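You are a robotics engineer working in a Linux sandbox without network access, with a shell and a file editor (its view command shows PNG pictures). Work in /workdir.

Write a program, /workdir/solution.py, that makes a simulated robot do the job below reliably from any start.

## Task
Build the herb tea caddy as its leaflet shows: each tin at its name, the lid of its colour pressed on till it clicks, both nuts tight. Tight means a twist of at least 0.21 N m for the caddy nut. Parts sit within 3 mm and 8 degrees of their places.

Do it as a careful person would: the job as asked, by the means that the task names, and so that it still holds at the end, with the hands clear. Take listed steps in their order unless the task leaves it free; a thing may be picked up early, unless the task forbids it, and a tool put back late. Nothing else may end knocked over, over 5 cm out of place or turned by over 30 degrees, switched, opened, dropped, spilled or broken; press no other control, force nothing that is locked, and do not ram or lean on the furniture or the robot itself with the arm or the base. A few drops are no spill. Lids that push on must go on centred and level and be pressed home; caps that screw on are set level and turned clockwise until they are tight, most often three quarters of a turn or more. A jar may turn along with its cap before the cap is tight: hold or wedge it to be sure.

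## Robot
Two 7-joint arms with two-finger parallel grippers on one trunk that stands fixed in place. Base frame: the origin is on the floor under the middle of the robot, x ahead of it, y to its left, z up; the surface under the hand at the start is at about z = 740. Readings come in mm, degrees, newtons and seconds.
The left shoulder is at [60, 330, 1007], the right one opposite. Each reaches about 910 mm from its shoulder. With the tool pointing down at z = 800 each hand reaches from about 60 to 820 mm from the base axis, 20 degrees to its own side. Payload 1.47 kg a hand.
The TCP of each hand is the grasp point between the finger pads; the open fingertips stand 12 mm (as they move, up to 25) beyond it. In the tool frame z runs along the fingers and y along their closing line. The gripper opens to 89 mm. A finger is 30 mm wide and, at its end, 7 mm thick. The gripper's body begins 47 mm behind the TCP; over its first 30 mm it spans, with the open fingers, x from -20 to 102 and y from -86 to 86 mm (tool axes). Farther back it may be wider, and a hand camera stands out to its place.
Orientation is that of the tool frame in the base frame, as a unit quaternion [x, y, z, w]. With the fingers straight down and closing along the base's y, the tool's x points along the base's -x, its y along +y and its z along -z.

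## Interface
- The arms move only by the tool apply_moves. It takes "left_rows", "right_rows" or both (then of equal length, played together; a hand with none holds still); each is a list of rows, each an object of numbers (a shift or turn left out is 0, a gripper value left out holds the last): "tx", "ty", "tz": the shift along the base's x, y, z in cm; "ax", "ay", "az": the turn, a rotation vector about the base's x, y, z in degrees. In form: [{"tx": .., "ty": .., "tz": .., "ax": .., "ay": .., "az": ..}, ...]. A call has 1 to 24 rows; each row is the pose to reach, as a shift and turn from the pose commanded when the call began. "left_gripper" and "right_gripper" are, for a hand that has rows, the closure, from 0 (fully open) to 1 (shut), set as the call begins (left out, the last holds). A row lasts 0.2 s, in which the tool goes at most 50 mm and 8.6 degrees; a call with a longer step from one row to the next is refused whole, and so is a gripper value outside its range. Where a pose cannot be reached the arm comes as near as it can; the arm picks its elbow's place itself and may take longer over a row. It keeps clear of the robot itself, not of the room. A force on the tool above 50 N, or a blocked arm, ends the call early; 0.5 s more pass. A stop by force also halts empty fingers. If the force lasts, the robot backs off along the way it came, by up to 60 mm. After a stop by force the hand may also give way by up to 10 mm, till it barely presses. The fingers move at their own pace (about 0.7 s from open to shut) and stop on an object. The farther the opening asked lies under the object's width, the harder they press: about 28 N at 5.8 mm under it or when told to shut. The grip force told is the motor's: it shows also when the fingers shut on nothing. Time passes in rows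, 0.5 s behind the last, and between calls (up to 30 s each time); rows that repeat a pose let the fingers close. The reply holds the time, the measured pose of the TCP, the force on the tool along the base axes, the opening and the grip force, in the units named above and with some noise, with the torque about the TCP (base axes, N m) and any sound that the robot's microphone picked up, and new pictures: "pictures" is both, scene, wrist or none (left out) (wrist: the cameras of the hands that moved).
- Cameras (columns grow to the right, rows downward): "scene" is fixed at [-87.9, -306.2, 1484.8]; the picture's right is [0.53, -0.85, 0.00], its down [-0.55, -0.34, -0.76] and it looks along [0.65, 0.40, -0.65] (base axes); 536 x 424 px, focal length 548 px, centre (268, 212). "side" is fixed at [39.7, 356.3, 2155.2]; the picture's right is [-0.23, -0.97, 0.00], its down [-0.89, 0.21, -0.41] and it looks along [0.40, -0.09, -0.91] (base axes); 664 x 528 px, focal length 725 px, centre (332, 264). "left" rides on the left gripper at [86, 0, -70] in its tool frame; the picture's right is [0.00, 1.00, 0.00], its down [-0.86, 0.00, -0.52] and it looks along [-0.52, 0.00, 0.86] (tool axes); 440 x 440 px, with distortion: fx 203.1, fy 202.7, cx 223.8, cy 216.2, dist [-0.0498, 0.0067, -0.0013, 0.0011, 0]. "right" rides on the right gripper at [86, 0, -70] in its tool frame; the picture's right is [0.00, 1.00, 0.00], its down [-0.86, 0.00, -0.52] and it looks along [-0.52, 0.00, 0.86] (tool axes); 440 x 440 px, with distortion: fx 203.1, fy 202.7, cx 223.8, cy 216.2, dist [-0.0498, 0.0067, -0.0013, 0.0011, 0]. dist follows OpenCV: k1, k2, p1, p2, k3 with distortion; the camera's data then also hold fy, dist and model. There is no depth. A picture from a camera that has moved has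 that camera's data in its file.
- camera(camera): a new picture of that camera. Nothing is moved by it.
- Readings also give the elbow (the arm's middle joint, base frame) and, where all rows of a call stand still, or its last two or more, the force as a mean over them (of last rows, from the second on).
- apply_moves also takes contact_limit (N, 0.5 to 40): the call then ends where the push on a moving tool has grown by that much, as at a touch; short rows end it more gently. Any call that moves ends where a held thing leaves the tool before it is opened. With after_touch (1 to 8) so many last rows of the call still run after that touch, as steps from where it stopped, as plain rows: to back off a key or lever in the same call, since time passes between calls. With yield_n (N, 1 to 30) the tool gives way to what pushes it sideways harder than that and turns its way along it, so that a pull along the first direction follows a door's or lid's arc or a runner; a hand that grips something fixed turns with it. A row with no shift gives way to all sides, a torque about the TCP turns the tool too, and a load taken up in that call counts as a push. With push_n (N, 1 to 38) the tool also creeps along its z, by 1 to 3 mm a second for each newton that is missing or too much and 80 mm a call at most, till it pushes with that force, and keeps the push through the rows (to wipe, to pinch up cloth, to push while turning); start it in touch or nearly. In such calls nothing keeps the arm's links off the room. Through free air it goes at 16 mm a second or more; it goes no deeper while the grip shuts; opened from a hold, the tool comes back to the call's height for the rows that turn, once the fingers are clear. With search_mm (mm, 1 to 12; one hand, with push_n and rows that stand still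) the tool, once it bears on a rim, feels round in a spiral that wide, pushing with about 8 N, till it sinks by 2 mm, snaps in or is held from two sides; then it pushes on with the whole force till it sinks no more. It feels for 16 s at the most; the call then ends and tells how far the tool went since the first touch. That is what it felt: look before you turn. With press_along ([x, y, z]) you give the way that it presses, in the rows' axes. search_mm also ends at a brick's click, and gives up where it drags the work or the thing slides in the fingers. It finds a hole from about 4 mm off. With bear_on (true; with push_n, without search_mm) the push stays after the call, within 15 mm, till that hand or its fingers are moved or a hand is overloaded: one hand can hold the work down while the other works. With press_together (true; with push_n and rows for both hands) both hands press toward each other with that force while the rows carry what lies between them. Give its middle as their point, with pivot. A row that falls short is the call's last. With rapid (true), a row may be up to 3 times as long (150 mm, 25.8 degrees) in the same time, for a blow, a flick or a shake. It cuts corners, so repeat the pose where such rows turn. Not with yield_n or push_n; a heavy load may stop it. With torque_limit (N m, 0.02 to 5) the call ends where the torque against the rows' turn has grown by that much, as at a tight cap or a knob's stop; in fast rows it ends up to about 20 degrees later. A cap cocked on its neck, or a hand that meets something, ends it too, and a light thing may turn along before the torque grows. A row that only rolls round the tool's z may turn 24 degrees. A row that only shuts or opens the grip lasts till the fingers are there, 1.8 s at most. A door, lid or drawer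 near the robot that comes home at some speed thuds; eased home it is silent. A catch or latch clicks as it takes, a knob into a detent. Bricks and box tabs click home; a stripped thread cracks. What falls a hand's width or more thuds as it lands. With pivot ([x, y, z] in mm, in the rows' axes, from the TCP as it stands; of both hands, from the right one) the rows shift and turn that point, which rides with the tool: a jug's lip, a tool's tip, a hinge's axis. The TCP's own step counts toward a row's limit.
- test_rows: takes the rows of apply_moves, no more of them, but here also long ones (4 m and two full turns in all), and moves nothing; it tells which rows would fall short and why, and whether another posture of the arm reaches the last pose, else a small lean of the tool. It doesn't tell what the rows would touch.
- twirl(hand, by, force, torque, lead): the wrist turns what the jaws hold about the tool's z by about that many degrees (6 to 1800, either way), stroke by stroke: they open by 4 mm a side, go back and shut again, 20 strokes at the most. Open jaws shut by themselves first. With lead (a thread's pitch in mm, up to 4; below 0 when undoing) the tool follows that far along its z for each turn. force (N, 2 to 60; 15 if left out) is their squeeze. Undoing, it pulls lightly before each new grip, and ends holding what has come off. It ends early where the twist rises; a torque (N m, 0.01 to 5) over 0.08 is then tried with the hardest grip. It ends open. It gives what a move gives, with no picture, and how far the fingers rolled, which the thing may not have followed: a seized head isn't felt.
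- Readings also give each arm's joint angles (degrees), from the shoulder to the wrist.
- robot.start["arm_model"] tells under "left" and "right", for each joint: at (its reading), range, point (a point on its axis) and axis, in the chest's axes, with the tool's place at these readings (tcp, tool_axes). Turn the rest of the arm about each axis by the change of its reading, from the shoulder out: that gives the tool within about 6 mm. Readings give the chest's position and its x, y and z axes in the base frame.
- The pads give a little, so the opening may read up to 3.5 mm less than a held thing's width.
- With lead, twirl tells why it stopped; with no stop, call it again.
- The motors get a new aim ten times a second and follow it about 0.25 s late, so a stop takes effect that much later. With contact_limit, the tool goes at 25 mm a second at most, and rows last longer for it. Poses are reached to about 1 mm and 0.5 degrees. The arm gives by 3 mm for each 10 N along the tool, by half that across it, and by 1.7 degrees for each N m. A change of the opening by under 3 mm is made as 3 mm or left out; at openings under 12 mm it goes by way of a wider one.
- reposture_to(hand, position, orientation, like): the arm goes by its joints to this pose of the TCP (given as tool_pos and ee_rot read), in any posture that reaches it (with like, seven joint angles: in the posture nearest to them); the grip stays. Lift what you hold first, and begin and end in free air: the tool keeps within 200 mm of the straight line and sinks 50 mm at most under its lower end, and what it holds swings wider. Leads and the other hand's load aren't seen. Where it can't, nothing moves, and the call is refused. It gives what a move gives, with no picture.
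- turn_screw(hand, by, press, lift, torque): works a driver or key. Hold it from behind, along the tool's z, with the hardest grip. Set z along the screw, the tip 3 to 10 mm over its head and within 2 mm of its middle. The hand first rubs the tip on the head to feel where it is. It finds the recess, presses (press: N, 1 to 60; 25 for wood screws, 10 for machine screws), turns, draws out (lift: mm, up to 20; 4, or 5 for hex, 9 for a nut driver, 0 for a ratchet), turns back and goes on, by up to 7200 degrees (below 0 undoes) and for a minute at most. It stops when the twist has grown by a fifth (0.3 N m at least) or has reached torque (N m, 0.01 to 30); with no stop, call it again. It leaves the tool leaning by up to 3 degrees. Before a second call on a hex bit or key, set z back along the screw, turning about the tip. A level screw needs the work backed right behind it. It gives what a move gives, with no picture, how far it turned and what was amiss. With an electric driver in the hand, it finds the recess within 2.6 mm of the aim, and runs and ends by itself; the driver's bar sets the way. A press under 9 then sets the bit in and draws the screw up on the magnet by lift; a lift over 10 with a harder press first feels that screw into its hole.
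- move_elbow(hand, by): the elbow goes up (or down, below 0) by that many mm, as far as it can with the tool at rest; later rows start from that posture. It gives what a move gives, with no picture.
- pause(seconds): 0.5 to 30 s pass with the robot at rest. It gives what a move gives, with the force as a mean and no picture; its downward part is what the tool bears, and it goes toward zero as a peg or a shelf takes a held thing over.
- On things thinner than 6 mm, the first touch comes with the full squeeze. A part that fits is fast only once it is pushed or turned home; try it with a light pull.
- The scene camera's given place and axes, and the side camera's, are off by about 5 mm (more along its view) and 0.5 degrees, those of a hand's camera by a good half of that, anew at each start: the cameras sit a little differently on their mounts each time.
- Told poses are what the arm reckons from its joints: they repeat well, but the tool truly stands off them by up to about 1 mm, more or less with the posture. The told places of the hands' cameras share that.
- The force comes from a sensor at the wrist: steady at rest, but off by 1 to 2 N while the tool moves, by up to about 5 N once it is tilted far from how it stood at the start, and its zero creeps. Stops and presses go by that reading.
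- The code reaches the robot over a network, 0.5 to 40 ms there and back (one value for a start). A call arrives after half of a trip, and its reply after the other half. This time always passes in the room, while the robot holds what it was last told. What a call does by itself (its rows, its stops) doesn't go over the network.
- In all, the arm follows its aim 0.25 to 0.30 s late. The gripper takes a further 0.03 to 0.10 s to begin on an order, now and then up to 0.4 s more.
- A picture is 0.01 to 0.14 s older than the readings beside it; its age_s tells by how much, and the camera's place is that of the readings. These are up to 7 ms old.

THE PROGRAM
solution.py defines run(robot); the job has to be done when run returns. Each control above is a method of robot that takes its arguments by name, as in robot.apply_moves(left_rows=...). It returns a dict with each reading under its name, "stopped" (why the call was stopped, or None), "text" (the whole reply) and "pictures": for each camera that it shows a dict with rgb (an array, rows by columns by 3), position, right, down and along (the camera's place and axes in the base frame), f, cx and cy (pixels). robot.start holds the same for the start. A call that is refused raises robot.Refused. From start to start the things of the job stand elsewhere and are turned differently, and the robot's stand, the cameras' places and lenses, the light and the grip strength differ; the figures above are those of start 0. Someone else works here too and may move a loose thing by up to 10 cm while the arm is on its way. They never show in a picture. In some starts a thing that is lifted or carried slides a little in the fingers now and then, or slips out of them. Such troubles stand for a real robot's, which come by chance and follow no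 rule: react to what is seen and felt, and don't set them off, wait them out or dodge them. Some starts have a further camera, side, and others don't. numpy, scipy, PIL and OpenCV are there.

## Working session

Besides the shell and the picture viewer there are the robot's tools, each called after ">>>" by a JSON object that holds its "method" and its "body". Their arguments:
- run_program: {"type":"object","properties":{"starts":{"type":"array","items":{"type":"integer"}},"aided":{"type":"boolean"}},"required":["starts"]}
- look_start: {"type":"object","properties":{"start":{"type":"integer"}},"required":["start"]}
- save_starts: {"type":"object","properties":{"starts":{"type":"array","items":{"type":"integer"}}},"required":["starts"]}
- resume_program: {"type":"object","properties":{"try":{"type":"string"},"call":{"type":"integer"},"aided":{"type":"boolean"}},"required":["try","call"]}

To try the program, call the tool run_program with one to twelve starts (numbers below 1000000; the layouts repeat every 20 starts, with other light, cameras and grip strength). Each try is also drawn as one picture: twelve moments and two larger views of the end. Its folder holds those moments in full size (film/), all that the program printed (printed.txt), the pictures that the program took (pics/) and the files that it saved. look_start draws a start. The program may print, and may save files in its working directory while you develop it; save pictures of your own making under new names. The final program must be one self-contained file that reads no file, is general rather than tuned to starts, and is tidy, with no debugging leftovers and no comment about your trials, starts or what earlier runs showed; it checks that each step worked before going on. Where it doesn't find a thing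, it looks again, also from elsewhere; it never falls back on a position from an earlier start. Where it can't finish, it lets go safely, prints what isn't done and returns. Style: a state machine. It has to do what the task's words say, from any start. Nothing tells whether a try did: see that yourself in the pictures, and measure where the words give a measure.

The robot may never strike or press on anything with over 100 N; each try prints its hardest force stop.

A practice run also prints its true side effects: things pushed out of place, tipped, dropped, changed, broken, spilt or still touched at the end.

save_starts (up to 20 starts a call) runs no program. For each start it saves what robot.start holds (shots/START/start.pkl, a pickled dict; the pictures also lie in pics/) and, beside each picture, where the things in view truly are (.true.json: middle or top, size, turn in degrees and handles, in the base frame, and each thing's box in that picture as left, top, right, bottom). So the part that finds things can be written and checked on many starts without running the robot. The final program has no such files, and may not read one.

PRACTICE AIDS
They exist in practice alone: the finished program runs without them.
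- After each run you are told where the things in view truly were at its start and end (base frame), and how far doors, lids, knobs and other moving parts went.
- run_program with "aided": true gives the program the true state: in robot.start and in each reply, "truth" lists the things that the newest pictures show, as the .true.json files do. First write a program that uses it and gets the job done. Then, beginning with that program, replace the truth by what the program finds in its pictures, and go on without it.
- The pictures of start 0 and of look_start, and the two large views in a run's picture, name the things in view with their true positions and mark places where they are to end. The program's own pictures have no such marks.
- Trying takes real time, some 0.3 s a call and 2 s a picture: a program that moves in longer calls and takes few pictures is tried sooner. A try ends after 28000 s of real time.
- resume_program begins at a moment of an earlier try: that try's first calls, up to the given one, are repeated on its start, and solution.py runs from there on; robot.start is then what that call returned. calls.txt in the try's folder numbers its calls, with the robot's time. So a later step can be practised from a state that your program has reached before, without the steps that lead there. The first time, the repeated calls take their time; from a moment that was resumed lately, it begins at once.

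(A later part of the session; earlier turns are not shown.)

```bash
cd /workdir && cat src/p3_vision.py
```

```text
# ---------------------------------------------------------------- pictures

# Middle hue, half range of hues, least and greatest saturation.
COLOURS = {"pink": (340, 24, 0.13, 0.85), "green": (110, 38, 0.25, 1.1),
           "yellow": (50, 14, 0.44, 1.1), "orange": (22, 14, 0.50, 1.1),
           "purple": (274, 26, 0.22, 1.1), "blue": (223, 19, 0.30, 1.1),
           "wood": (25, 14, 0.33, 1.1), "pale": (40, 12, 0.20, 0.80),
           "brass": (48, 16, 0.25, 1.1), "tinted": (0, 360, 0.27, 1.1),
           "mat": (160, 55, 0.07, 0.36), "plain": (0, 360, -1.0, 0.30),
           "ground": (0, 360, -1.0, 0.42)}
BODY_ROW = 342


def ramp(value, width):
    return np.clip(0.5 + value / width, 0, 1)


def sample(image, pixels, method=cv2.INTER_LINEAR):
    grid = np.asarray(pixels, np.float32)
    return cv2.remap(image, grid if grid.ndim == 3 else grid[:, None], None, method)


def told_pose(picture):
    axes = np.array([picture["right"], picture["down"], picture["along"]], float).T
    return Pose(picture["position"], Rotation.from_matrix(axes).as_matrix())


class Camera:
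    """A hand camera: its lens, its place on the tool and its colour balance."""

    def __init__(self, picture, tool):
        self.mount = self.told = tool.inverse() @ told_pose(picture)
        self.focal = np.array([picture["f"], picture.get("fy", picture["f"])])
        self.centre = np.array([picture["cx"], picture["cy"]])
        self.dist = np.array(picture.get("dist", [0] * 5), float)
        self.rows, self.columns = picture["rgb"].shape[:2]
        grid = np.stack(np.meshgrid(np.arange(0, self.columns, 4), np.arange(0, self.rows, 4)), -1)
        flat = cv2.undistortPoints((grid.reshape(-1, 1, 2) + 1.5 - self.centre) / self.focal,
                                   np.eye(3), self.dist)[:, 0]
        self.rays = np.column_stack([flat, np.ones(len(flat))])
        self.balance = np.ones(3, np.float32)

    def take_balance(self, pictures):
        """Make the brighter of the greyish surfaces in these pictures neutral."""
        pixels = np.vstack([cv2.blur(p, (5, 5))[:BODY_ROW:3, ::3].reshape(-1, 3) for p in pictures])
        top, low = pixels.max(1).astype(float), pixels.min(1)
        grey = (top - low < 0.25 * top) & (top > 50) & (top < 240)
        if grey.sum() > 200:
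            pixels = pixels[grey & (top >= np.median(top[grey]))].astype(np.float32)
            self.balance = 1 / np.median(pixels / pixels.mean(1, keepdims=True), axis=0)

    def project(self, local):
        depth = local[..., 2]
        x, y = (local[..., i] / np.maximum(depth, 1.0) for i in (0, 1))
        k1, k2, p1, p2, k3 = self.dist
        r = np.minimum(x * x + y * y, 9.0)
        bent = np.stack([x * k + 2 * p1 * x * y + p2 * (r + 2 * x * x),
                         y * k + p1 * (r + 2 * y * y) + 2 * p2 * x * y], -1)
        return np.where(depth[..., None] > 15, np.clip(bent * self.focal + self.centre, -99, 999), -99)


class View:
    """A picture of a hand camera, with the tool's pose and the solids of its fingers."""

    def __init__(self, camera, rgb, tool, fingers):
        self.camera, self.rgb, self.tool, self.fingers = camera, rgb, tool, fingers
        self.image = cv2.GaussianBlur(self.rgb.astype(np.float32), (0, 0), 0.7)
        self.maps = {}

    @property
    def pose(self):
        return self.tool @ self.camera.mount

    def project(self, points):
        return self.camera.project(self.pose.into(points))

    def colour(self, name):
        """How much each pixel has this colour, from 0 to 1."""
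        if "hsv" not in self.maps:
            smooth = cv2.GaussianBlur(self.image, (0, 0), 0.7) * self.camera.balance
            self.maps["hsv"] = cv2.split(cv2.cvtColor(smooth + 3, cv2.COLOR_RGB2HSV))
        if name not in self.maps:
            hue, saturation, value = self.maps["hsv"]
            middle, half, least, most = COLOURS[name]
            self.maps[name] = (ramp(half - np.abs(wrap(hue - middle)), 8) * ramp(value - 24, 12)
                               * ramp(saturation - least, 0.08) * ramp(most - saturation, 0.08))
        return self.maps[name]

    def hidden(self, points, things, margin=2.0):
        eye = self.pose.p
        local, lens = self.tool.into(points), self.camera.mount.p
        return np.any([s.hides(lens, local, 0.8) for s in self.fingers]
                      + [t.hides(eye, points, margin) for t in things], axis=0)

    def shows(self, points, thing, others):
        """Which of these points of the thing can be seen."""
        u = self.project(points)
        seen = (u > 5).all(1) & (u[:, 0] < self.camera.columns - 6) & (u[:, 1] < BODY_ROW)
        if seen.any():
            inside = points[seen]
            ahead = inside + unit(self.pose.p - inside) * 1.5
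            hidden = self.hidden(ahead, others, 0.0) | self.hidden(ahead + (ahead - inside) * 5, others)
            seen[seen] = ~(hidden | thing.hides(self.pose.p, inside, -0.6))
        return seen

    def open_pixels(self, things):
        """1 where the picture shows neither the hand nor any of the things."""
        camera, far = self.camera, self.pose.out(self.camera.rays * 2000)
        if "hand" not in self.maps:
            self.maps["hand"] = self.hidden(far, [])
        for thing in things:
            if thing.pose not in self.maps:
                self.maps[thing.pose] = thing.hides(self.pose.p, far, 1.0)
        clear = ~np.any([self.maps[key] for key in ["hand"] + [t.pose for t in things]], axis=0)
        clear = clear.reshape(-1, math.ceil(camera.columns / 4)).astype(np.float32)
        clear = cv2.resize(clear, (camera.columns, camera.rows))
        clear[BODY_ROW:] = 0
        return clear

    def edges(self, marks, reach):
        """Look across each mark for the edge, up to reach pixels off.

        Gives the pixels found, the directions across the marks and where an edge was there.
        """
        u = self.project(marks[:, :3])
        along = unit(self.project(marks[:, :3] + marks[:, 3:6] * 0.5) - u)
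        across = along[:, ::-1] * [-1, 1]
        steps = np.arange(-reach - 2.5, reach + 2.51, 0.25)
        grid = u[:, None] + steps[:, None] * across[:, None]
        profile = sum(sample(self.image, grid + k * along[:, None], cv2.INTER_CUBIC)
                      for k in (-1.2, 0, 1.2)) / 3
        white = profile.min(2)
        strength = np.where(marks[:, 6:] > 0, white[:, 8:-8] - (white[:, :-16] + white[:, 16:]) / 2,
                            np.linalg.norm(profile[:, 10:-6] - profile[:, 6:-10], axis=2))
        left, middle, right = strength[:, :-2], strength[:, 1:-1], strength[:, 2:]
        offsets = steps[9:-9]
        merit = np.where((middle >= left) & (middle > right), middle, 0)
        best = np.argmax(merit * np.exp(-0.8 * (offsets / reach) ** 2), axis=1)
        a, b, c = (v[np.arange(len(best)), best] for v in (left, middle, right))
        offset = offsets[best] + np.clip(0.125 * (a - c) / (a - 2 * b + c - 1e-6), -0.2, 0.2)
        return u + offset[:, None] * across, across, merit[np.arange(len(best)), best] > 6


# ---------------------------------------------------------------- fitting shapes to pictures

# How far a pose may be off: three shifts in mm, then three turns in degrees.
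LOOSE = (20, 20, 10, 10, 10, 10)
STANDING = (20, 20, 5, 0.1, 0.1, 10)
RESTING = (20, 20, 3, 0.5, 0.5, 10)
SEATED = (10, 10, 0.3, 0.3, 0.3, 3)
SLIDING = (20, 20, 0.02, 0.01, 0.01, 10)
HELD_FAST = (0.5, 0.2, 0.5, 0.1, 0.3, 0.1)
IN_HAND = (4, 0.3, 3, 0.2, 8, 0.2)
COARSE, FINE = (6, 4, 3, 2, 1.5), (3, 2, 1.5, 1.5)
# The merit from which a thing counts as found, and from which no other pose is tried.
FOUND, SURE = 0.18, 0.42


def visible_marks(thing, view, others):
    marks = thing.shape.edges(thing.pose.into(view.pose.p))
    marks = np.hstack([thing.pose.out(marks[:, :3]), marks[:, 3:6] @ thing.pose.R.T, marks[:, 6:]])
    return marks[view.shows(marks[:, :3], thing, others)]


def fit(things, views, others, slack, reaches=FINE, axes=np.eye(3), camera=None):
    """Move the things, within the slack along these axes, till their edges match the views.

    With camera, that camera's place on its tool is adjusted along with them.
    """
    count = 6 * len(things)
    spread = np.array(list(slack) * len(things) + ([3, 3, 3, 0.5, 0.5, 0.5] if camera else []), float)
    moved = np.zeros(len(spread))
    for reach in reaches:
        slopes, misses = [], []
        for k, thing in enumerate(things):
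            rest = list(others) + things[:k] + things[k + 1:]
            for view in views:
                marks = visible_marks(thing, view, rest)
                if len(marks) < 4:
                    continue
                found, across, good = view.edges(marks, reach)
                points, found, across = marks[good, :3], found[good], across[good]
                now = view.project(points)
                pull = np.stack([((view.project(points + d * 0.1) - now) * across).sum(1) * 10
                                 for d in np.eye(3)], 1)
                slope = np.zeros((len(points), len(spread)))
                turn = np.radians(np.cross(points - thing.pose.p, pull))
                slope[:, 6 * k:6 * k + 6] = np.hstack([pull @ axes, turn @ axes])
                if view.camera is camera:
                    eye = view.pose
                    turn = np.radians(np.cross(points - eye.p, pull))
                    slope[:, count:] = -np.hstack([pull @ eye.R, turn @ eye.R])
                slopes.append(slope)
                misses.append(((found - now) * across).sum(1))
        if not slopes:
            return
        slope, miss, step = np.vstack(slopes), np.concatenate(misses), 0 * moved
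        for scale in (reach, reach / 2, reach / 4, reach / 4):
            weighted = slope.T / (1 + ((miss - slope @ step) / scale) ** 2) / max(1, reach / 2) ** 2
            step = np.linalg.solve(weighted @ slope + np.diag(spread ** -2),
                                   weighted @ miss - moved / spread ** 2)
        moved += step
        for thing, part in zip(things, step.reshape(-1, 6)):
            thing.pose = thing.pose.turned(rot(axes @ part[3:])).shifted(axes @ part[:3])
        if camera:
            camera.mount = camera.mount @ Pose(step[-6:-3], rot(step[-3:]))


def evidence(thing, views, others):
    """The share of its edges and of its colours that show where the thing is thought to be.

    The edges along each of its axes are counted apart, so that the many long ones cannot make up for the ends.
    """
    hits, counts, spots = np.zeros(3), np.zeros(3), {}
    for view in views:
        marks = visible_marks(thing, view, others)
        if len(marks) < 4:
            continue
        found, _, good = view.edges(marks, 2.5)
        good &= np.linalg.norm(found - view.project(marks[:, :3]), axis=1) < 1.0
        ways = np.abs(marks[:, 3:6] @ thing.pose.R).argmax(1)
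        hits += np.bincount(ways[good], minlength=3)
        counts += np.bincount(ways, minlength=3)
        for colour, points in thing.shape.spots:
            points = thing.pose.out(points)
            points = points[view.shows(points, thing, others)]
            if len(points):
                spots.setdefault(colour, []).append(sample(view.colour(colour), view.project(points)))
    chief = thing.shape.spots[0][0]
    shares = [np.vstack(values).mean() if colour == chief else 0.3 + 0.7 * np.vstack(values).mean()
              for colour, values in spots.items()]
    if not shares:
        return 0.0, 0.0
    weights = np.sqrt(counts)
    edges = np.prod(((hits + 0.5) / (counts + 2)) ** (weights / weights.sum()))
    return edges, math.prod(shares) ** (1 / len(shares))


def merit(thing, views, others):
    edges, colours = evidence(thing, views, others)
    return edges * colours


def poses_near(thing):
    """Other poses from which a fit may come out better."""
    pose = thing.pose
    ways = [spin(heading(pose.y) + a)[:, 0] for a in range(0, 360, 90)]
    poses = [pose.shifted(way * 7) for way in ways]
    if thing.shape.round and thing.tilt < 45:
        foot = pose.out(-UP * thing.shape.height)
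        poses += [pose.turned(swing(pose.z, UP), about) for about in (foot, pose.p)]
        poses += [pose.turned(rot(way * 10), foot) for way in ways]
    return poses


class Search:
    """Views laid over each other on level planes, to find a thing by its outline and colours."""

    def __init__(self, thing, views, others, low, high):
        self.thing, self.shape, self.views, self.others = thing, thing.shape, views, others
        self.cell = max(3.0, self.shape.radius / 40)
        self.open = [view.open_pixels(others) for view in views]
        self.ground = np.stack(np.meshgrid(*(np.arange(a, b, self.cell) for a, b in zip(low, high))), -1)
        self.planes = {}
        self.table = self.table_top()

    def table_top(self):
        """1 well within the outline of the largest stretches of bare table or mat."""
        bare = cv2.morphologyEx(np.uint8(self.plane("ground", TABLE) > 0.5), cv2.MORPH_OPEN, np.ones((5, 5)))
        outlines = cv2.findContours(bare, cv2.RETR_EXTERNAL, cv2.CHAIN_APPROX_SIMPLE)[0]
        large = [line for line in outlines if cv2.contourArea(line) > 0.3 * max(map(cv2.contourArea, outlines))]
        top = np.zeros_like(bare)
        if large:
            cv2.fillConvexPoly(top, cv2.convexHull(np.vstack(large)), 1)
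        return cv2.erode(top, np.ones([1 + 2 * round(18 / self.cell)] * 2))

    def plane(self, colour, z):
        """How much of the colour the views show at this height, as a mean over those that see it."""
        if (colour, z) not in self.planes:
            points = np.dstack([self.ground, np.full(self.ground.shape[:2], z)]).astype(np.float32)
            total = looks = 0
            for view, clear in zip(self.views, self.open):
                u = view.project(points)
                total = total + sample(view.colour(colour) * clear, u)
                looks = looks + sample(0.7 * clear + 0.3 * view.open_pixels([]), u)
            self.planes[colour, z] = total / (looks + 0.3)
        return self.planes[colour, z]

    def match(self, lie):
        """For each place on the ground, how well the shape fits there when it lies so."""
        cells = math.ceil((self.shape.radius + 12) / self.cell)
        steps = np.arange(-cells, cells + 1) * self.cell
        patch = np.stack(np.meshgrid(steps, steps, [0.0]), -1)[:, :, 0]
        cues, scores = {}, []
        for colour, solid in self.shape.paint:
            cues.setdefault((colour, round(lie.out(solid.pose.p)[2])), []).append(solid)
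        for (colour, z), solids in cues.items():
            gap = np.min([s.distance(lie.into(patch + UP * z)) for s in solids], axis=0)
            inside, halo = gap < 0.3, (gap > self.cell) & (gap < self.cell + 8)
            if inside.sum() > 20:
                side = np.round(np.arctan2(*np.gradient(gap)) * 2 / math.pi).astype(int) % 4
                halo = halo / (1 + np.bincount(side[halo], minlength=4)[side])
                kernel = (inside / inside.sum() - halo / halo.sum()).astype(np.float32)
                scores.append(cv2.filter2D(self.plane(colour, z), -1, kernel, borderType=cv2.BORDER_CONSTANT))
        return scores[0] * np.mean([0.3 + 0.7 * score.clip(0) for score in scores[1:]] or [1.0], axis=0)

    def guesses(self, rest, floor):
        """The likeliest poses of the shape in one of its ways to lie."""
        turn, period, _ = rest
        lift = floor - (self.shape.skin @ rot(turn).T)[:, 2].min()
        step = min(20.0, 200 * self.cell / self.shape.radius)
        lie = Pose(UP * lift + rot(turn)[:, 2] * LEVEL * self.shape.height / 2, rot(turn))
        lies = [Pose(R=spin(yaw)) @ lie for yaw in np.linspace(0, period, max(1, round(period / step)), endpoint=False)]
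        scores = np.array([self.match(lie) for lie in lies]) * self.table
        least = max(0.04, 0.45 * scores.max())
        for _ in range(3):
            k, row, column = np.unravel_index(np.argmax(scores), scores.shape)
            if scores[k, row, column] < least:
                return
            place = self.ground[row, column]
            yield lies[k].shifted([*place, 0])
            scores[:, np.linalg.norm(self.ground - place, axis=2) < 0.6 * self.shape.radius] = 0

    def possible(self, thing):
        """Whether it would lie on the table there, and not within a part."""
        if not sample(self.table, [(thing.middle[:2] - self.ground[0, 0]) / self.cell], cv2.INTER_NEAREST):
            return False
        core = (thing.surface()[0] + thing.middle) / 2
        return all((other.distance(core) < 0).mean() < 0.2 for other in self.others if other.shape.width)

    def tried(self, starts, slack):
        """The merit and the pose of the best fit from these starts."""
        first = self.thing.at(starts[0])
        views = [view for view in self.views if len(visible_marks(first, view, self.others)) > 12]
        best = (0.0, None)
        for start in starts:
            trial = self.thing.at(start)
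            fit([trial], views, self.others, slack, COARSE)
            score = merit(trial, views, self.others)
            if score > best[0] and self.possible(trial):
                best = (score, trial.pose)
        return best

    def best(self, floor):
        """The merit and the pose of the best fit on a floor of about that height."""
        best = (0.0, None)
        for rest in self.shape.rests:
            turn, _, lean = rest
            slack = LOOSE if lean else RESTING if self.shape.width else STANDING
            found = (0.0, None)
            for pose in self.guesses(rest, floor):
                starts = [pose] + [pose.turned(rot(spin(a)[:, 0] * lean)) for a in range(0, 360, 90) if lean]
                if self.shape.width and not self.shape.round:
                    starts += [pose.shifted(pose.x * s * 9) for s in SIGNS]
                if turn == ON_END:
                    starts = [pose.turned(spin(a), self.thing.at(pose).middle) for a in range(0, 360, 45)]
                    starts += [start.shifted(start.z * self.shape.height / 4) for start in starts]
                found = max(found, self.tried(starts, slack), key=first_item)
            while found[1]:
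                best = max(best, found, key=first_item)
                again = self.tried(poses_near(self.thing.at(found[1])), slack)
                found = again if again[0] > found[0] + 0.02 else (0.0, None)
            if best[0] > SURE and self.thing.at(best[1]).tilt < 30:
                break
        return best
```

```bash
cd /workdir && cat src/p4_motion.py src/p5_plan.py
```

```text
# ---------------------------------------------------------------- arms

class Trouble(Exception):
    """A step did not go as planned."""


class Link:
    """The robot and its newest readings."""

    def __init__(self, robot):
        self.robot, self.reply = robot, robot.start

    def ask(self, control, **arguments):
        try:
            return getattr(self.robot, control)(**arguments)
        except self.robot.Refused as refusal:
            raise Trouble(f"{control} was refused: {refusal}") from None

    def act(self, control, **arguments):
        self.reply = self.ask(control, **arguments)
        return self.reply


class Arm:
    """An arm with its hand and camera. held is the part in its fingers, hold that part's pose there."""

    WRIST, WRIST_OFFSET, STRETCH = 247.0, 76.0, 644.0
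    ROWS = 22

    def __init__(self, link, name):
        self.link, self.name, self.side = link, name, 1 if name == "left" else -1
        self.shoulder = link.reply["chest position"] + np.array([60.0, 330.0 * self.side, 0.0])
        pictures = link.reply["pictures"]
        if name not in pictures:
            pictures = link.ask("camera", camera=name)["pictures"]
        self.offset = Pose()
        self.camera = Camera(pictures[name], self.pose)
        self.held = self.hold = None

    def reading(self, key):
        return np.array(self.link.reply[f"{self.name}_{key}"], float)

    @property
    def told(self):
        return Pose(self.reading("tool_pos"), Rotation.from_quat(self.reading("ee_rot")).as_matrix())

    @property
    def pose(self):
        return self.told @ self.offset

    @property
    def gap(self):
        return float(self.reading("finger_gap"))

    def look(self):
        picture = self.link.ask("camera", camera=self.name)["pictures"][self.name]
        tool = told_pose(picture) @ self.camera.told.inverse() @ self.offset
        if self.held:
            self.held.pose = tool @ self.hold
        return View(self.camera, picture["rgb"], tool, gripper_solids(self.gap)[:8])

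    def find_fingers(self, views):
        """Move the tool's frame to where these views of the open hand show the fingers."""
        blurred = View(self.camera, np.mean([view.rgb for view in views], axis=0), Pose(), [])
        fingers = Thing("fingers", open_fingers_shape(), Pose())
        fit([fingers], [blurred], [], (2, 2, 1, 0.01, 0.01, 0.01), (5, 3, 2, 1.5))
        self.offset = self.offset @ fingers.pose
        self.camera.mount = fingers.pose.inverse() @ self.camera.mount
        for view in views:
            view.tool = view.tool @ fingers.pose

    def radial(self, point):
        return unit((point - self.shoulder) * LEVEL)

    def leaning(self, point, lean):
        """The direction that leans so far from straight down, away from the shoulder."""
        return self.radial(point) * math.sin(math.radians(lean)) - UP * math.cos(math.radians(lean))

    def posed(self, point, way, twist):
        """The tool at this point with its fingers that way. The wrist's stop lies at twist 0 and 360."""
        return Pose(point, swing(-UP, way) @ downward(heading(point - self.shoulder) + twist))

    def twist(self, pose):
        return (heading(swing(pose.z, -UP) @ -pose.x) - heading(pose.p - self.shoulder)) % 360

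    def slack(self, pose):
        """How much farther the arm could stretch at this pose."""
        wrist = pose.p - self.WRIST * pose.z - self.shoulder
        return self.STRETCH - norm(wrist - self.WRIST_OFFSET * unit(wrist - pose.z * (wrist @ pose.z)))

    def reaches(self, pose):
        return (self.slack(pose) > 0 and abs(self.twist(pose) - 180) < 150
                and norm((pose.p - self.shoulder) * LEVEL) > 230)

    def drawn_in(self, pose):
        """The pose, brought toward the shoulder as far as it takes to reach it."""
        return pose.shifted(self.radial(pose.p) * min(0.0, 1.2 * self.slack(pose)))

    def path(self, start, goal):
        """The poses of a straight move that does not take the wrist across its stop."""
        first, last = self.twist(start), self.twist(goal)
        if abs(first - 180) > 150:
            wrist = 180 + self.side * self.reading("joint angles")[6]
            first = wrist + wrap(first - wrist)
        turn = rotvec(swing(start.z, goal.z))

        def between(share):
            return self.posed(start.p + (goal.p - start.p) * share, rot(turn * share) @ start.z,
                              first + (last - first) * share)

        shares = np.linspace(0, 1, 17)
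        rows = np.cumsum([0] + [1e-6 + max(norm(b.p - a.p) / 40, norm(rotvec(b.R @ a.R.T)) / 7)
                                for a, b in itertools.pairwise(map(between, shares))])
        steps = np.linspace(0, rows[-1], 1 + math.ceil(rows[-1]))
        return [between(share) for share in np.interp(steps[1:], rows, shares)]

    def rows(self, poses):
        start, told = self.told, [pose @ self.offset.inverse() for pose in poses]
        steps = [[*(pose.p - start.p) / 10, *rotvec(pose.R @ start.R.T)] for pose in told]
        return [dict(zip(("tx", "ty", "tz", "ax", "ay", "az"), map(float, step))) for step in steps]

    def play(self, poses, gap=None, **options):
        """Move through the poses. Tells whether a limit given in the options ended the move."""
        if gap is not None:
            options[f"{self.name}_gripper"] = float(np.clip(1 - gap / FULL_GAP, 0, 1))
        for first in range(0, len(poses), self.ROWS):
            rows = {f"{self.name}_rows": self.rows(poses[first:first + self.ROWS])}
            stopped = self.link.act("apply_moves", **rows, **options)["stopped"]
            if self.held:
                self.held.pose = self.pose @ self.hold
                if gap is None and self.gap < self.held.shape.width - 5:
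                    raise Trouble(f"the {self.held.name} left the fingers")
            if stopped and "asked" in stopped:
                return True
            if stopped:
                raise Trouble(stopped)
        return False

    def move(self, goal, gap=None, within=2.0):
        """Go straight to the goal."""
        for _ in range(3):
            self.play(self.path(self.pose, goal) + [goal], gap)
            if self.pose.apart(goal) < within:
                return
        if self.pose.apart(goal) > 6:
            raise Trouble(f"the {self.name} arm fell short")

    def feel(self, goal, limit, step=2.5):
        """Go slowly toward the goal. Tells whether a touch ended the move."""
        start = self.pose
        count, turn = math.ceil(start.apart(goal) / step + 0.01), rotvec(goal.R @ start.R.T)
        poses = [start.turned(rot(turn * s)).shifted((goal.p - start.p) * s) for s in np.arange(1, count + 1) / count]
        return self.play(poses, contact_limit=limit)

    def wiggle(self, about, reach, turn, push):
        """Feel round about this pose while bearing down lightly."""
        centre = about.shifted(UP * (self.pose.p[2] - about.p[2]))
        across = np.array([unit(about.x * LEVEL), unit(about.y * LEVEL)])
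        poses = []
        for k in range(1, self.ROWS + 1):
            size = min(1.0, k / 11) * (k < self.ROWS)
            shift = reach * size * np.sin([0.5 * k, 1.2 * k]) @ across
            poses.append(centre.turned(spin(turn * size * math.sin(0.8 * k))).shifted(shift))
        self.play(poses, push_n=push, press_along=[0.0, 0.0, -1.0])

    def grip(self, gap):
        """Set the opening and wait till the fingers stand still."""
        self.play([self.pose] * 2, gap)
        for _ in range(2):
            if abs(self.gap - gap) < 3.5 or self.reading("finger_force") > 12:
                return
            self.play([self.pose] * 3, gap)


# ---------------------------------------------------------------- the parts and the scene

AREA = ((330, -560), (1000, 860))
BACK_AREA = ((680, -330), (1100, 680))
MARGIN = 15.0
APPROACH = 70.0
STROKE = 27.0


@dataclass(frozen=True)
class Handling:
    """How a kind of part is taken and put in. Lengths are in mm, angles in degrees, forces in N."""

    depth: float                    # of the fingertips below its top
    release: float                  # the opening beyond its width when it is let go
    hover: float                    # above its place, for the last look
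    touch: float                    # the push that counts as a touch
    wiggle: tuple                   # shift, turn and push with which it feels its way in
    spins: tuple = (0, 180)         # the turns in which it fits its place
    leans: tuple = (0, -8, 8)       # of the fingers about their closing line
    rolls: tuple = (0,)             # of the fingers about its length
    offsets: tuple = (0,)           # of the fingers along its length


ANY_SPIN = tuple(range(0, 360, 15))
ROLLS = (0, -7, 7, -14, 14, -21, 21)
LONG_DIVIDER = Handling(18, 12, 60, 4, (1.4, 0.6, 3), rolls=ROLLS, offsets=(0, -57, 57))
CROSS_DIVIDER = Handling(18, 12, 60, 4, (1.4, 0.6, 3), rolls=ROLLS, offsets=(-26, 26))
TIN = Handling(19, 5.5, 70, 3, (2.0, 0.0, 2), spins=ANY_SPIN)
LID = Handling(11, 5, 34, 2.5, (1.5, 0.0, 1.5), spins=ANY_SPIN)
HANDLE = Handling(18, 16, 38, 3, (1.4, 0.5, 3), rolls=ROLLS, offsets=(0, -15, 15))
NUT = Handling(10.4, 7, 26, 3, (1.2, 0.0, 2), leans=(0,))
LID_SET, LID_HOME = 7.3, 6.2
NUT_HOME, NUT_TRAVEL = FOOT_TOP + 14, 6.0


class Part(Thing):
    """place is where it belongs and seat where it has been put, both in the box's frame."""

    def __init__(self, name, shape, handling, place, tin=None):
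        super().__init__(name, shape)
        self.handling, self.place, self.tin = handling, place, tin
        self.seat = None
        self.done = False
        self.troubles = 0
        self.shunned = []


def leaflet_parts():
    """The parts in the order of the leaflet."""
    parts = [Part("long divider", divider_shape(89.5, (-30, 30)), LONG_DIVIDER, Pose())]
    parts += [Part(f"{which} cross divider", divider_shape(59.5, ()), CROSS_DIVIDER, Pose((x, 0, 0), spin(90)))
              for which, x in (("first", 30), ("second", -30))]
    tins = {colour: Part(f"{colour} tin", tin_shape(colour), TIN, Pose((*cell, 60 - BOX_DEPTH)))
            for colour, cell in CELLS.items()}
    parts += tins.values()
    parts += [Part(f"{colour} lid", lid_shape(colour), LID, tin.place.shifted(UP * LID_SET), tin)
              for colour, tin in tins.items()]
    parts.append(Part("handle", handle_shape(), HANDLE, Pose((0, 0, FOOT_TOP + 76))))
    parts += [Part(f"{which} nut", nut_shape(), NUT, Pose((x, 0, NUT_HOME + NUT_TRAVEL)))
              for which, x in (("first", STUD_X), ("second", -STUD_X))]
    return parts


class Scene:
    """What is known of the things on the table."""

    def __init__(self):
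        self.box = Thing("box", box_shape())
        self.leaflet = Thing("leaflet", leaflet_shape())
        self.mats = [Thing("mat", mat_shape(160, 139)), Thing("mat", mat_shape(158, 128))]
        self.table = Thing("table", Shape([block(2000, 2000, (-400, 0))]), Pose(UP * TABLE))
        self.stands = []
        self.parts = leaflet_parts()

    def of_kind(self, *kinds):
        return [part for part in self.parts if any(part.handling is kind for kind in kinds)]

    def others(self, thing=None):
        """The things that may hide this one."""
        return [t for t in (self.box, self.leaflet, *self.parts) if t.pose and t is not thing]

    def obstacles(self, thing=None):
        return self.others(thing) + [t for t in (self.table, *self.mats, *self.stands) if t.pose]

    def find(self, thing, views, area=AREA):
        """Search the views for the thing. Tells whether it is there."""
        floor = TABLE + (6 if thing.shape.width else 0)
        others = self.others(thing) + [mat for mat in self.mats if thing in self.mats and mat.pose]
        score, pose = Search(thing, views, others, *area).best(floor)
        if score > FOUND:
            thing.pose, thing.views = pose, list(views)
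        return score > FOUND

    def refit(self, thing, views, slack, starts=(), axes=np.eye(3)):
        """Fit the thing anew, from other starts if need be. Tells whether the last view shows it."""
        others, best = self.others(thing), (0.0, None)
        for start in (thing.pose, *starts):
            trial = thing.at(start)
            fit([trial], views, others, slack, COARSE, axes)
            best = max(best, (merit(trial, views[-1:], others), trial.pose), key=first_item)
            if best[0] > SURE:
                break
        if best[0] > FOUND:
            thing.pose = best[1]
        return best[0] > FOUND

    def track_box(self, views):
        """Follow the box, with all that sits in it. Tells whether it is about where it was."""
        pose = self.box.pose
        starts = [pose.shifted(spin(a)[:, 0] * 6) for a in range(0, 360, 90)]
        starts += [pose.turned(spin(3 * s)) for s in SIGNS]
        seen = self.refit(self.box, views, SLIDING, starts)
        self.carry_along()
        return seen

    def carry_along(self):
        for part in self.parts:
            if part.seat:
                part.pose = self.box.pose @ part.seat

    def target(self, part):
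        """Where the part has to go. A lid goes onto its tin as that stands."""
        if part.tin:
            return self.box.pose @ Pose(part.tin.seat.p * LEVEL + UP * part.place.p[2])
        return self.box.pose @ part.place

    def rooms(self, movers, obstacles, most):
        return np.array([min(mover.clearance(thing, most) for mover in movers) for thing in obstacles])

    def crowding(self, movers, part):
        """A cost that grows as the movers come near things other than the part."""
        rooms = self.rooms(movers, self.obstacles(part), 8.0)
        if rooms.min() < -1:
            return math.inf
        return float(((8 - rooms) ** 2).sum() / 4 + 40 * np.maximum(0, 1.5 - rooms).sum())

    def route(self, arm, goal, gap):
        """The poses of the lowest way to the goal that keeps the hand and its load clear."""
        start, obstacles = arm.pose, self.obstacles(arm.held)

        def movers(tool):
            return [hand(tool, gap)] + ([arm.held.at(tool @ arm.hold)] if arm.held else [])

        def room(tool):
            return self.rooms(movers(tool), obstacles, MARGIN).min()

        def raised(tool, level):
            return arm.drawn_in(tool.shifted(UP * max(0, level - min(m.bottom for m in movers(tool)))))

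        ends = [(tool, room(tool)) for tool in (start, goal)]
        for height in (105, 150, 210, 290):
            stops = [start, raised(start, TABLE + height), raised(goal, TABLE + height), goal]
            poses = [pose for a, b in itertools.pairwise(stops) if a.apart(b) > 1 for pose in arm.path(a, b) + [b]]
            halves = [Pose((a.p + b.p) / 2, b.R) for a, b in itertools.pairwise(poses) if norm(a.p - b.p) > 20]
            if all(room(tool) > min(MARGIN, *(at + 0.15 * tool.apart(end) for end, at in ends)) - 1.5
                   for tool in poses + halves):
                return poses
        raise Trouble("there is no clear way")


# ---------------------------------------------------------------- planning grips and moves

@dataclass
class Plan:
    """How to move a part. With a spot it is only brought there, to be taken anew."""

    arm: Arm
    grip: Pose      # the tool in the part's frame
    gap: float      # the opening on the way to the part
    cost: float
    spot: Pose = None


def centred(part, hold):
    """The part's pose in the tool's frame once the fingers have shut on it."""
    z = unit(hold.z * [1, 0, 1])
    y = np.array([0, 1 if part.shape.round or hold.y[1] > 0 else -1, 0])
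    return Pose(hold.p * [1, 0, 1], np.array([cross(y, z), y, z]).T)


def grip_at(part, depth, beyond, lean, offset=0.0, roll=0.0):
    """The tool in the part's frame, with the fingertips so far beyond a point at that depth."""
    axes = rot((roll, 0, 0)) @ rot((0, lean, 0)) @ downward(0)
    return Pose(np.array([offset, 0, -depth]) + axes[:, 2] * (beyond - tip_length(part.shape.width)), axes)


def top_grip(part, lean, offset=0.0, roll=0.0):
    beyond = 6 - 15 * abs(math.tan(math.radians(lean)))
    return grip_at(part, part.handling.depth - 6, beyond, lean, offset, roll)


def all_round(part, grip):
    return [Pose(R=spin(yaw)) @ grip for yaw in (ANY_SPIN if part.shape.round else (0, 180))]


def turned_on_spot(part, pose, turn):
    return pose.turned(spin(turn), part.at(pose).middle)


def strain(arm, tool):
    """A cost that grows toward the ends of the arm's reach and of the wrist's twist."""
    if not (arm.reaches(tool) and arm.reaches(tool.shifted(UP * APPROACH))):
        return math.inf
    return (abs(arm.twist(tool) - 180) / 75) ** 3 + max(0, 12 - arm.slack(tool)) / 2


class Planner:
    def __init__(self, scene, worker, helper):
        self.scene, self.worker, self.helper = scene, worker, helper

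    def plan(self, part):
        plan = self.direct(part) or (self.relay(part) if part.shape.round else None)
        if not plan:
            raise Trouble(f"there is no way to take the {part.name}")
        return plan

    def best_grip(self, part, choices):
        """The cheapest of these (cost, arm, grip) that finds room at the part."""
        rated = []
        for cost, arm, grip in choices:
            tool = part.pose @ grip
            cost += strain(arm, tool) + 25 * sum(tool.apart(tried) < 25 for tried in part.shunned)
            rated += [(cost + extra, arm, grip, part.shape.width + more) for more, extra in ((20, 0), (12, 6), (7, 16))]
        best, least = None, math.inf
        for cost, arm, grip, gap in sorted(rated, key=first_item):
            if cost >= least:
                break
            tool = part.pose @ grip
            hands = [hand(tool, part.shape.width)] + [hand(tool.shifted(-tool.z * back), gap) for back in (0, 30)]
            cost += self.scene.crowding(hands, part)
            if cost < least:
                best, least = Plan(arm, grip, gap, cost), cost
        return best

    def setting(self, arm, part, hold, target, spins):
        """The cheapest way to set the held part on the target: its cost and the turn of the part."""
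        best = (math.inf, None)
        for turn in spins:
            tool = turned_on_spot(part, target, turn) @ hold.inverse()
            swings = [tool.turned(spin(s * STROKE)) for s in SIGNS] if part.handling is NUT else []
            cost = max(strain(arm, pose) for pose in [tool, *swings])
            cost += norm(tool.z * LEVEL) * angle(tool.z * LEVEL, arm.radial(tool.p)) / 10
            if cost < best[0]:
                cost += self.scene.crowding([hand(tool, part.shape.width + part.handling.release)], part)
                best = min(best, (cost, turn), key=first_item)
        return best

    def direct(self, part):
        """A grip with which the working arm can put the part into the box."""
        way, choices = part.handling, []
        if part.tilt > 30:
            return None
        for lean, offset in itertools.product(way.leans, way.offsets):
            hold = top_grip(part, lean, offset).inverse()
            cost = self.setting(self.worker, part, hold, self.scene.target(part), way.spins)[0]
            cost += abs(lean) + abs(offset) / 4
            choices += [(cost + 1.5 * abs(roll), self.worker, grip) for roll in way.rolls
                        for grip in all_round(part, top_grip(part, lean, offset, roll))]
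        return self.best_grip(part, choices)

    def relay_choices(self, part, leans):
        """For each arm and each way to hold the part, the grips all round it with their costs."""
        if part.handling is TIN:
            grips = [(lean ** 2 / 100 + extra, grip_at(part, depth, 8, lean * s)) for lean in leans for s in SIGNS
                     for depth, extra in ((28, 0), (15, 8))]
        else:
            grips = [(lean ** 2 / 30, top_grip(part, lean * s)) for lean in leans if lean < 20 for s in SIGNS]
        return [[(cost + angle((part.pose @ turned).z, -UP) ** 2 / 100, arm, turned)
                 for turned in all_round(part, grip)]
                for cost, grip in grips for arm in (self.worker, self.helper)]

    def relay(self, part):
        """Stand the part where the working arm can take it, or else lay it where that can be done."""
        for leans, rest in ((range(0, 57, 8), UPRIGHT), (range(64, 129, 8), ON_END)):
            plans = [self.best_grip(part, choices) for choices in self.relay_choices(part, leans)]
            best, least = None, math.inf
            for plan in sorted(filter(None, plans), key=lambda plan: plan.cost)[:10]:
                if plan.cost + 5 < least:
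                    cost, plan.spot = self.spot(plan.arm, part, centred(part, plan.grip.inverse()), rest)
                    if plan.cost + cost < least:
                        best, least = plan, plan.cost + cost
            if best:
                return best
        return None

    def free_ground(self, part, radius):
        """Level and free places between the mats' outer edges, and the room round each."""
        scene = self.scene
        bounds = np.vstack([t.surface()[1] for t in (scene.box, *scene.mats) if t.pose])
        low, high = bounds.min(0)[:2] + radius + 10, bounds.max(0)[:2] - radius
        places = np.array([(x, y, TABLE) for x in np.arange(low[0], high[0], 12)
                           for y in np.arange(low[1], high[1], 12)])
        level = np.ones(len(places), bool)
        for mat in (mat for mat in scene.mats if mat.pose):
            outside = (np.abs(mat.pose.into(places)[:, :2]) - mat.shape.solids[0].half[:2]).max(1)
            level &= np.abs(outside) > radius + 10
            places[outside < 0, 2] += mat.shape.height
        places = places[level]
        rooms = [t.distance(places + UP * z) for t in scene.others(part) + scene.stands for z in (8, 40)]
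        return places, np.min(rooms, axis=0) - radius

    def spot(self, arm, part, hold, rest):
        """The cost and the pose of the best spot for this arm to set the part down on."""
        places, rooms = self.free_ground(part, 25 if rest == UPRIGHT else 38)
        taker = self.worker if rest == UPRIGHT else arm
        far, near = (np.linalg.norm((places - a.shoulder) * LEVEL, axis=1) for a in (taker, arm))
        costs = (np.maximum(0, far - (650 if rest == UPRIGHT else 560)) + np.maximum(0, near - 650) / 4
                 + 1.5 * np.maximum(0, (45 if rest == UPRIGHT else 70) - rooms))
        costs[(rooms < 8) | (far > 700)] = math.inf
        best = (math.inf, None)
        for _ in range(12):
            k = np.argmin(costs + 0.02 * np.linalg.norm(places - part.pose.p, axis=1))
            if costs[k] + 3 >= best[0]:
                break
            lie = part.at(Pose(R=spin(heading(arm.shoulder - places[k])) @ rot(rest)))
            if (lie.pose @ hold.inverse()).z[2] > 0:
                lie.pose = lie.pose @ Pose(R=spin(180))
            pose = lie.pose.shifted(places[k] - lie.middle * LEVEL - UP * lie.bottom)
            cost, turn = self.setting(arm, part, hold, pose, ANY_SPIN if rest == UPRIGHT else range(-75, 76, 15))
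            if costs[k] + cost < best[0]:
                best = (costs[k] + cost, turned_on_spot(part, pose, turn))
            costs[np.linalg.norm(places - places[k], axis=1) < 30] = math.inf
        return best

    def box_in_reach(self, box):
        points = box.out([(s * STUD_X, 0, 45) for s in SIGNS] + [(*cell, 45) for cell in CELLS.values()])
        return all(self.worker.slack(Pose(p + UP * APPROACH, downward(0))) > 3 for p in points)

    def box_shift(self):
        """The least move of the box that brings all its places within the working arm's reach."""
        scene = self.scene
        box, inward = scene.box.pose, -self.worker.radial(scene.box.pose.p)
        loose = [t for t in scene.obstacles(scene.box) if t is not scene.table and not getattr(t, "seat", None)]
        least = min(4.0, scene.rooms([scene.box], loose, 4.0).min()) - 0.5
        moves = itertools.product(range(10, 150, 5), range(-60, 61, 20), (0, -8, 8, -16, 16))
        for far, side, turn in sorted(moves, key=lambda m: m[0] + abs(m[1]) / 20 + abs(m[2])):
            shift = spin(side) @ inward
            way = [box.turned(spin(turn * s)).shifted(shift * far * s) for s in (0.25, 0.5, 0.75, 1)]
            if (self.box_in_reach(way[-1].shifted(-inward * 5))
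                    and scene.rooms([scene.box.at(pose) for pose in way], loose, 4.0).min() > least):
                return way[-1]
        raise Trouble("the box is out of reach and has no room to be moved")
```

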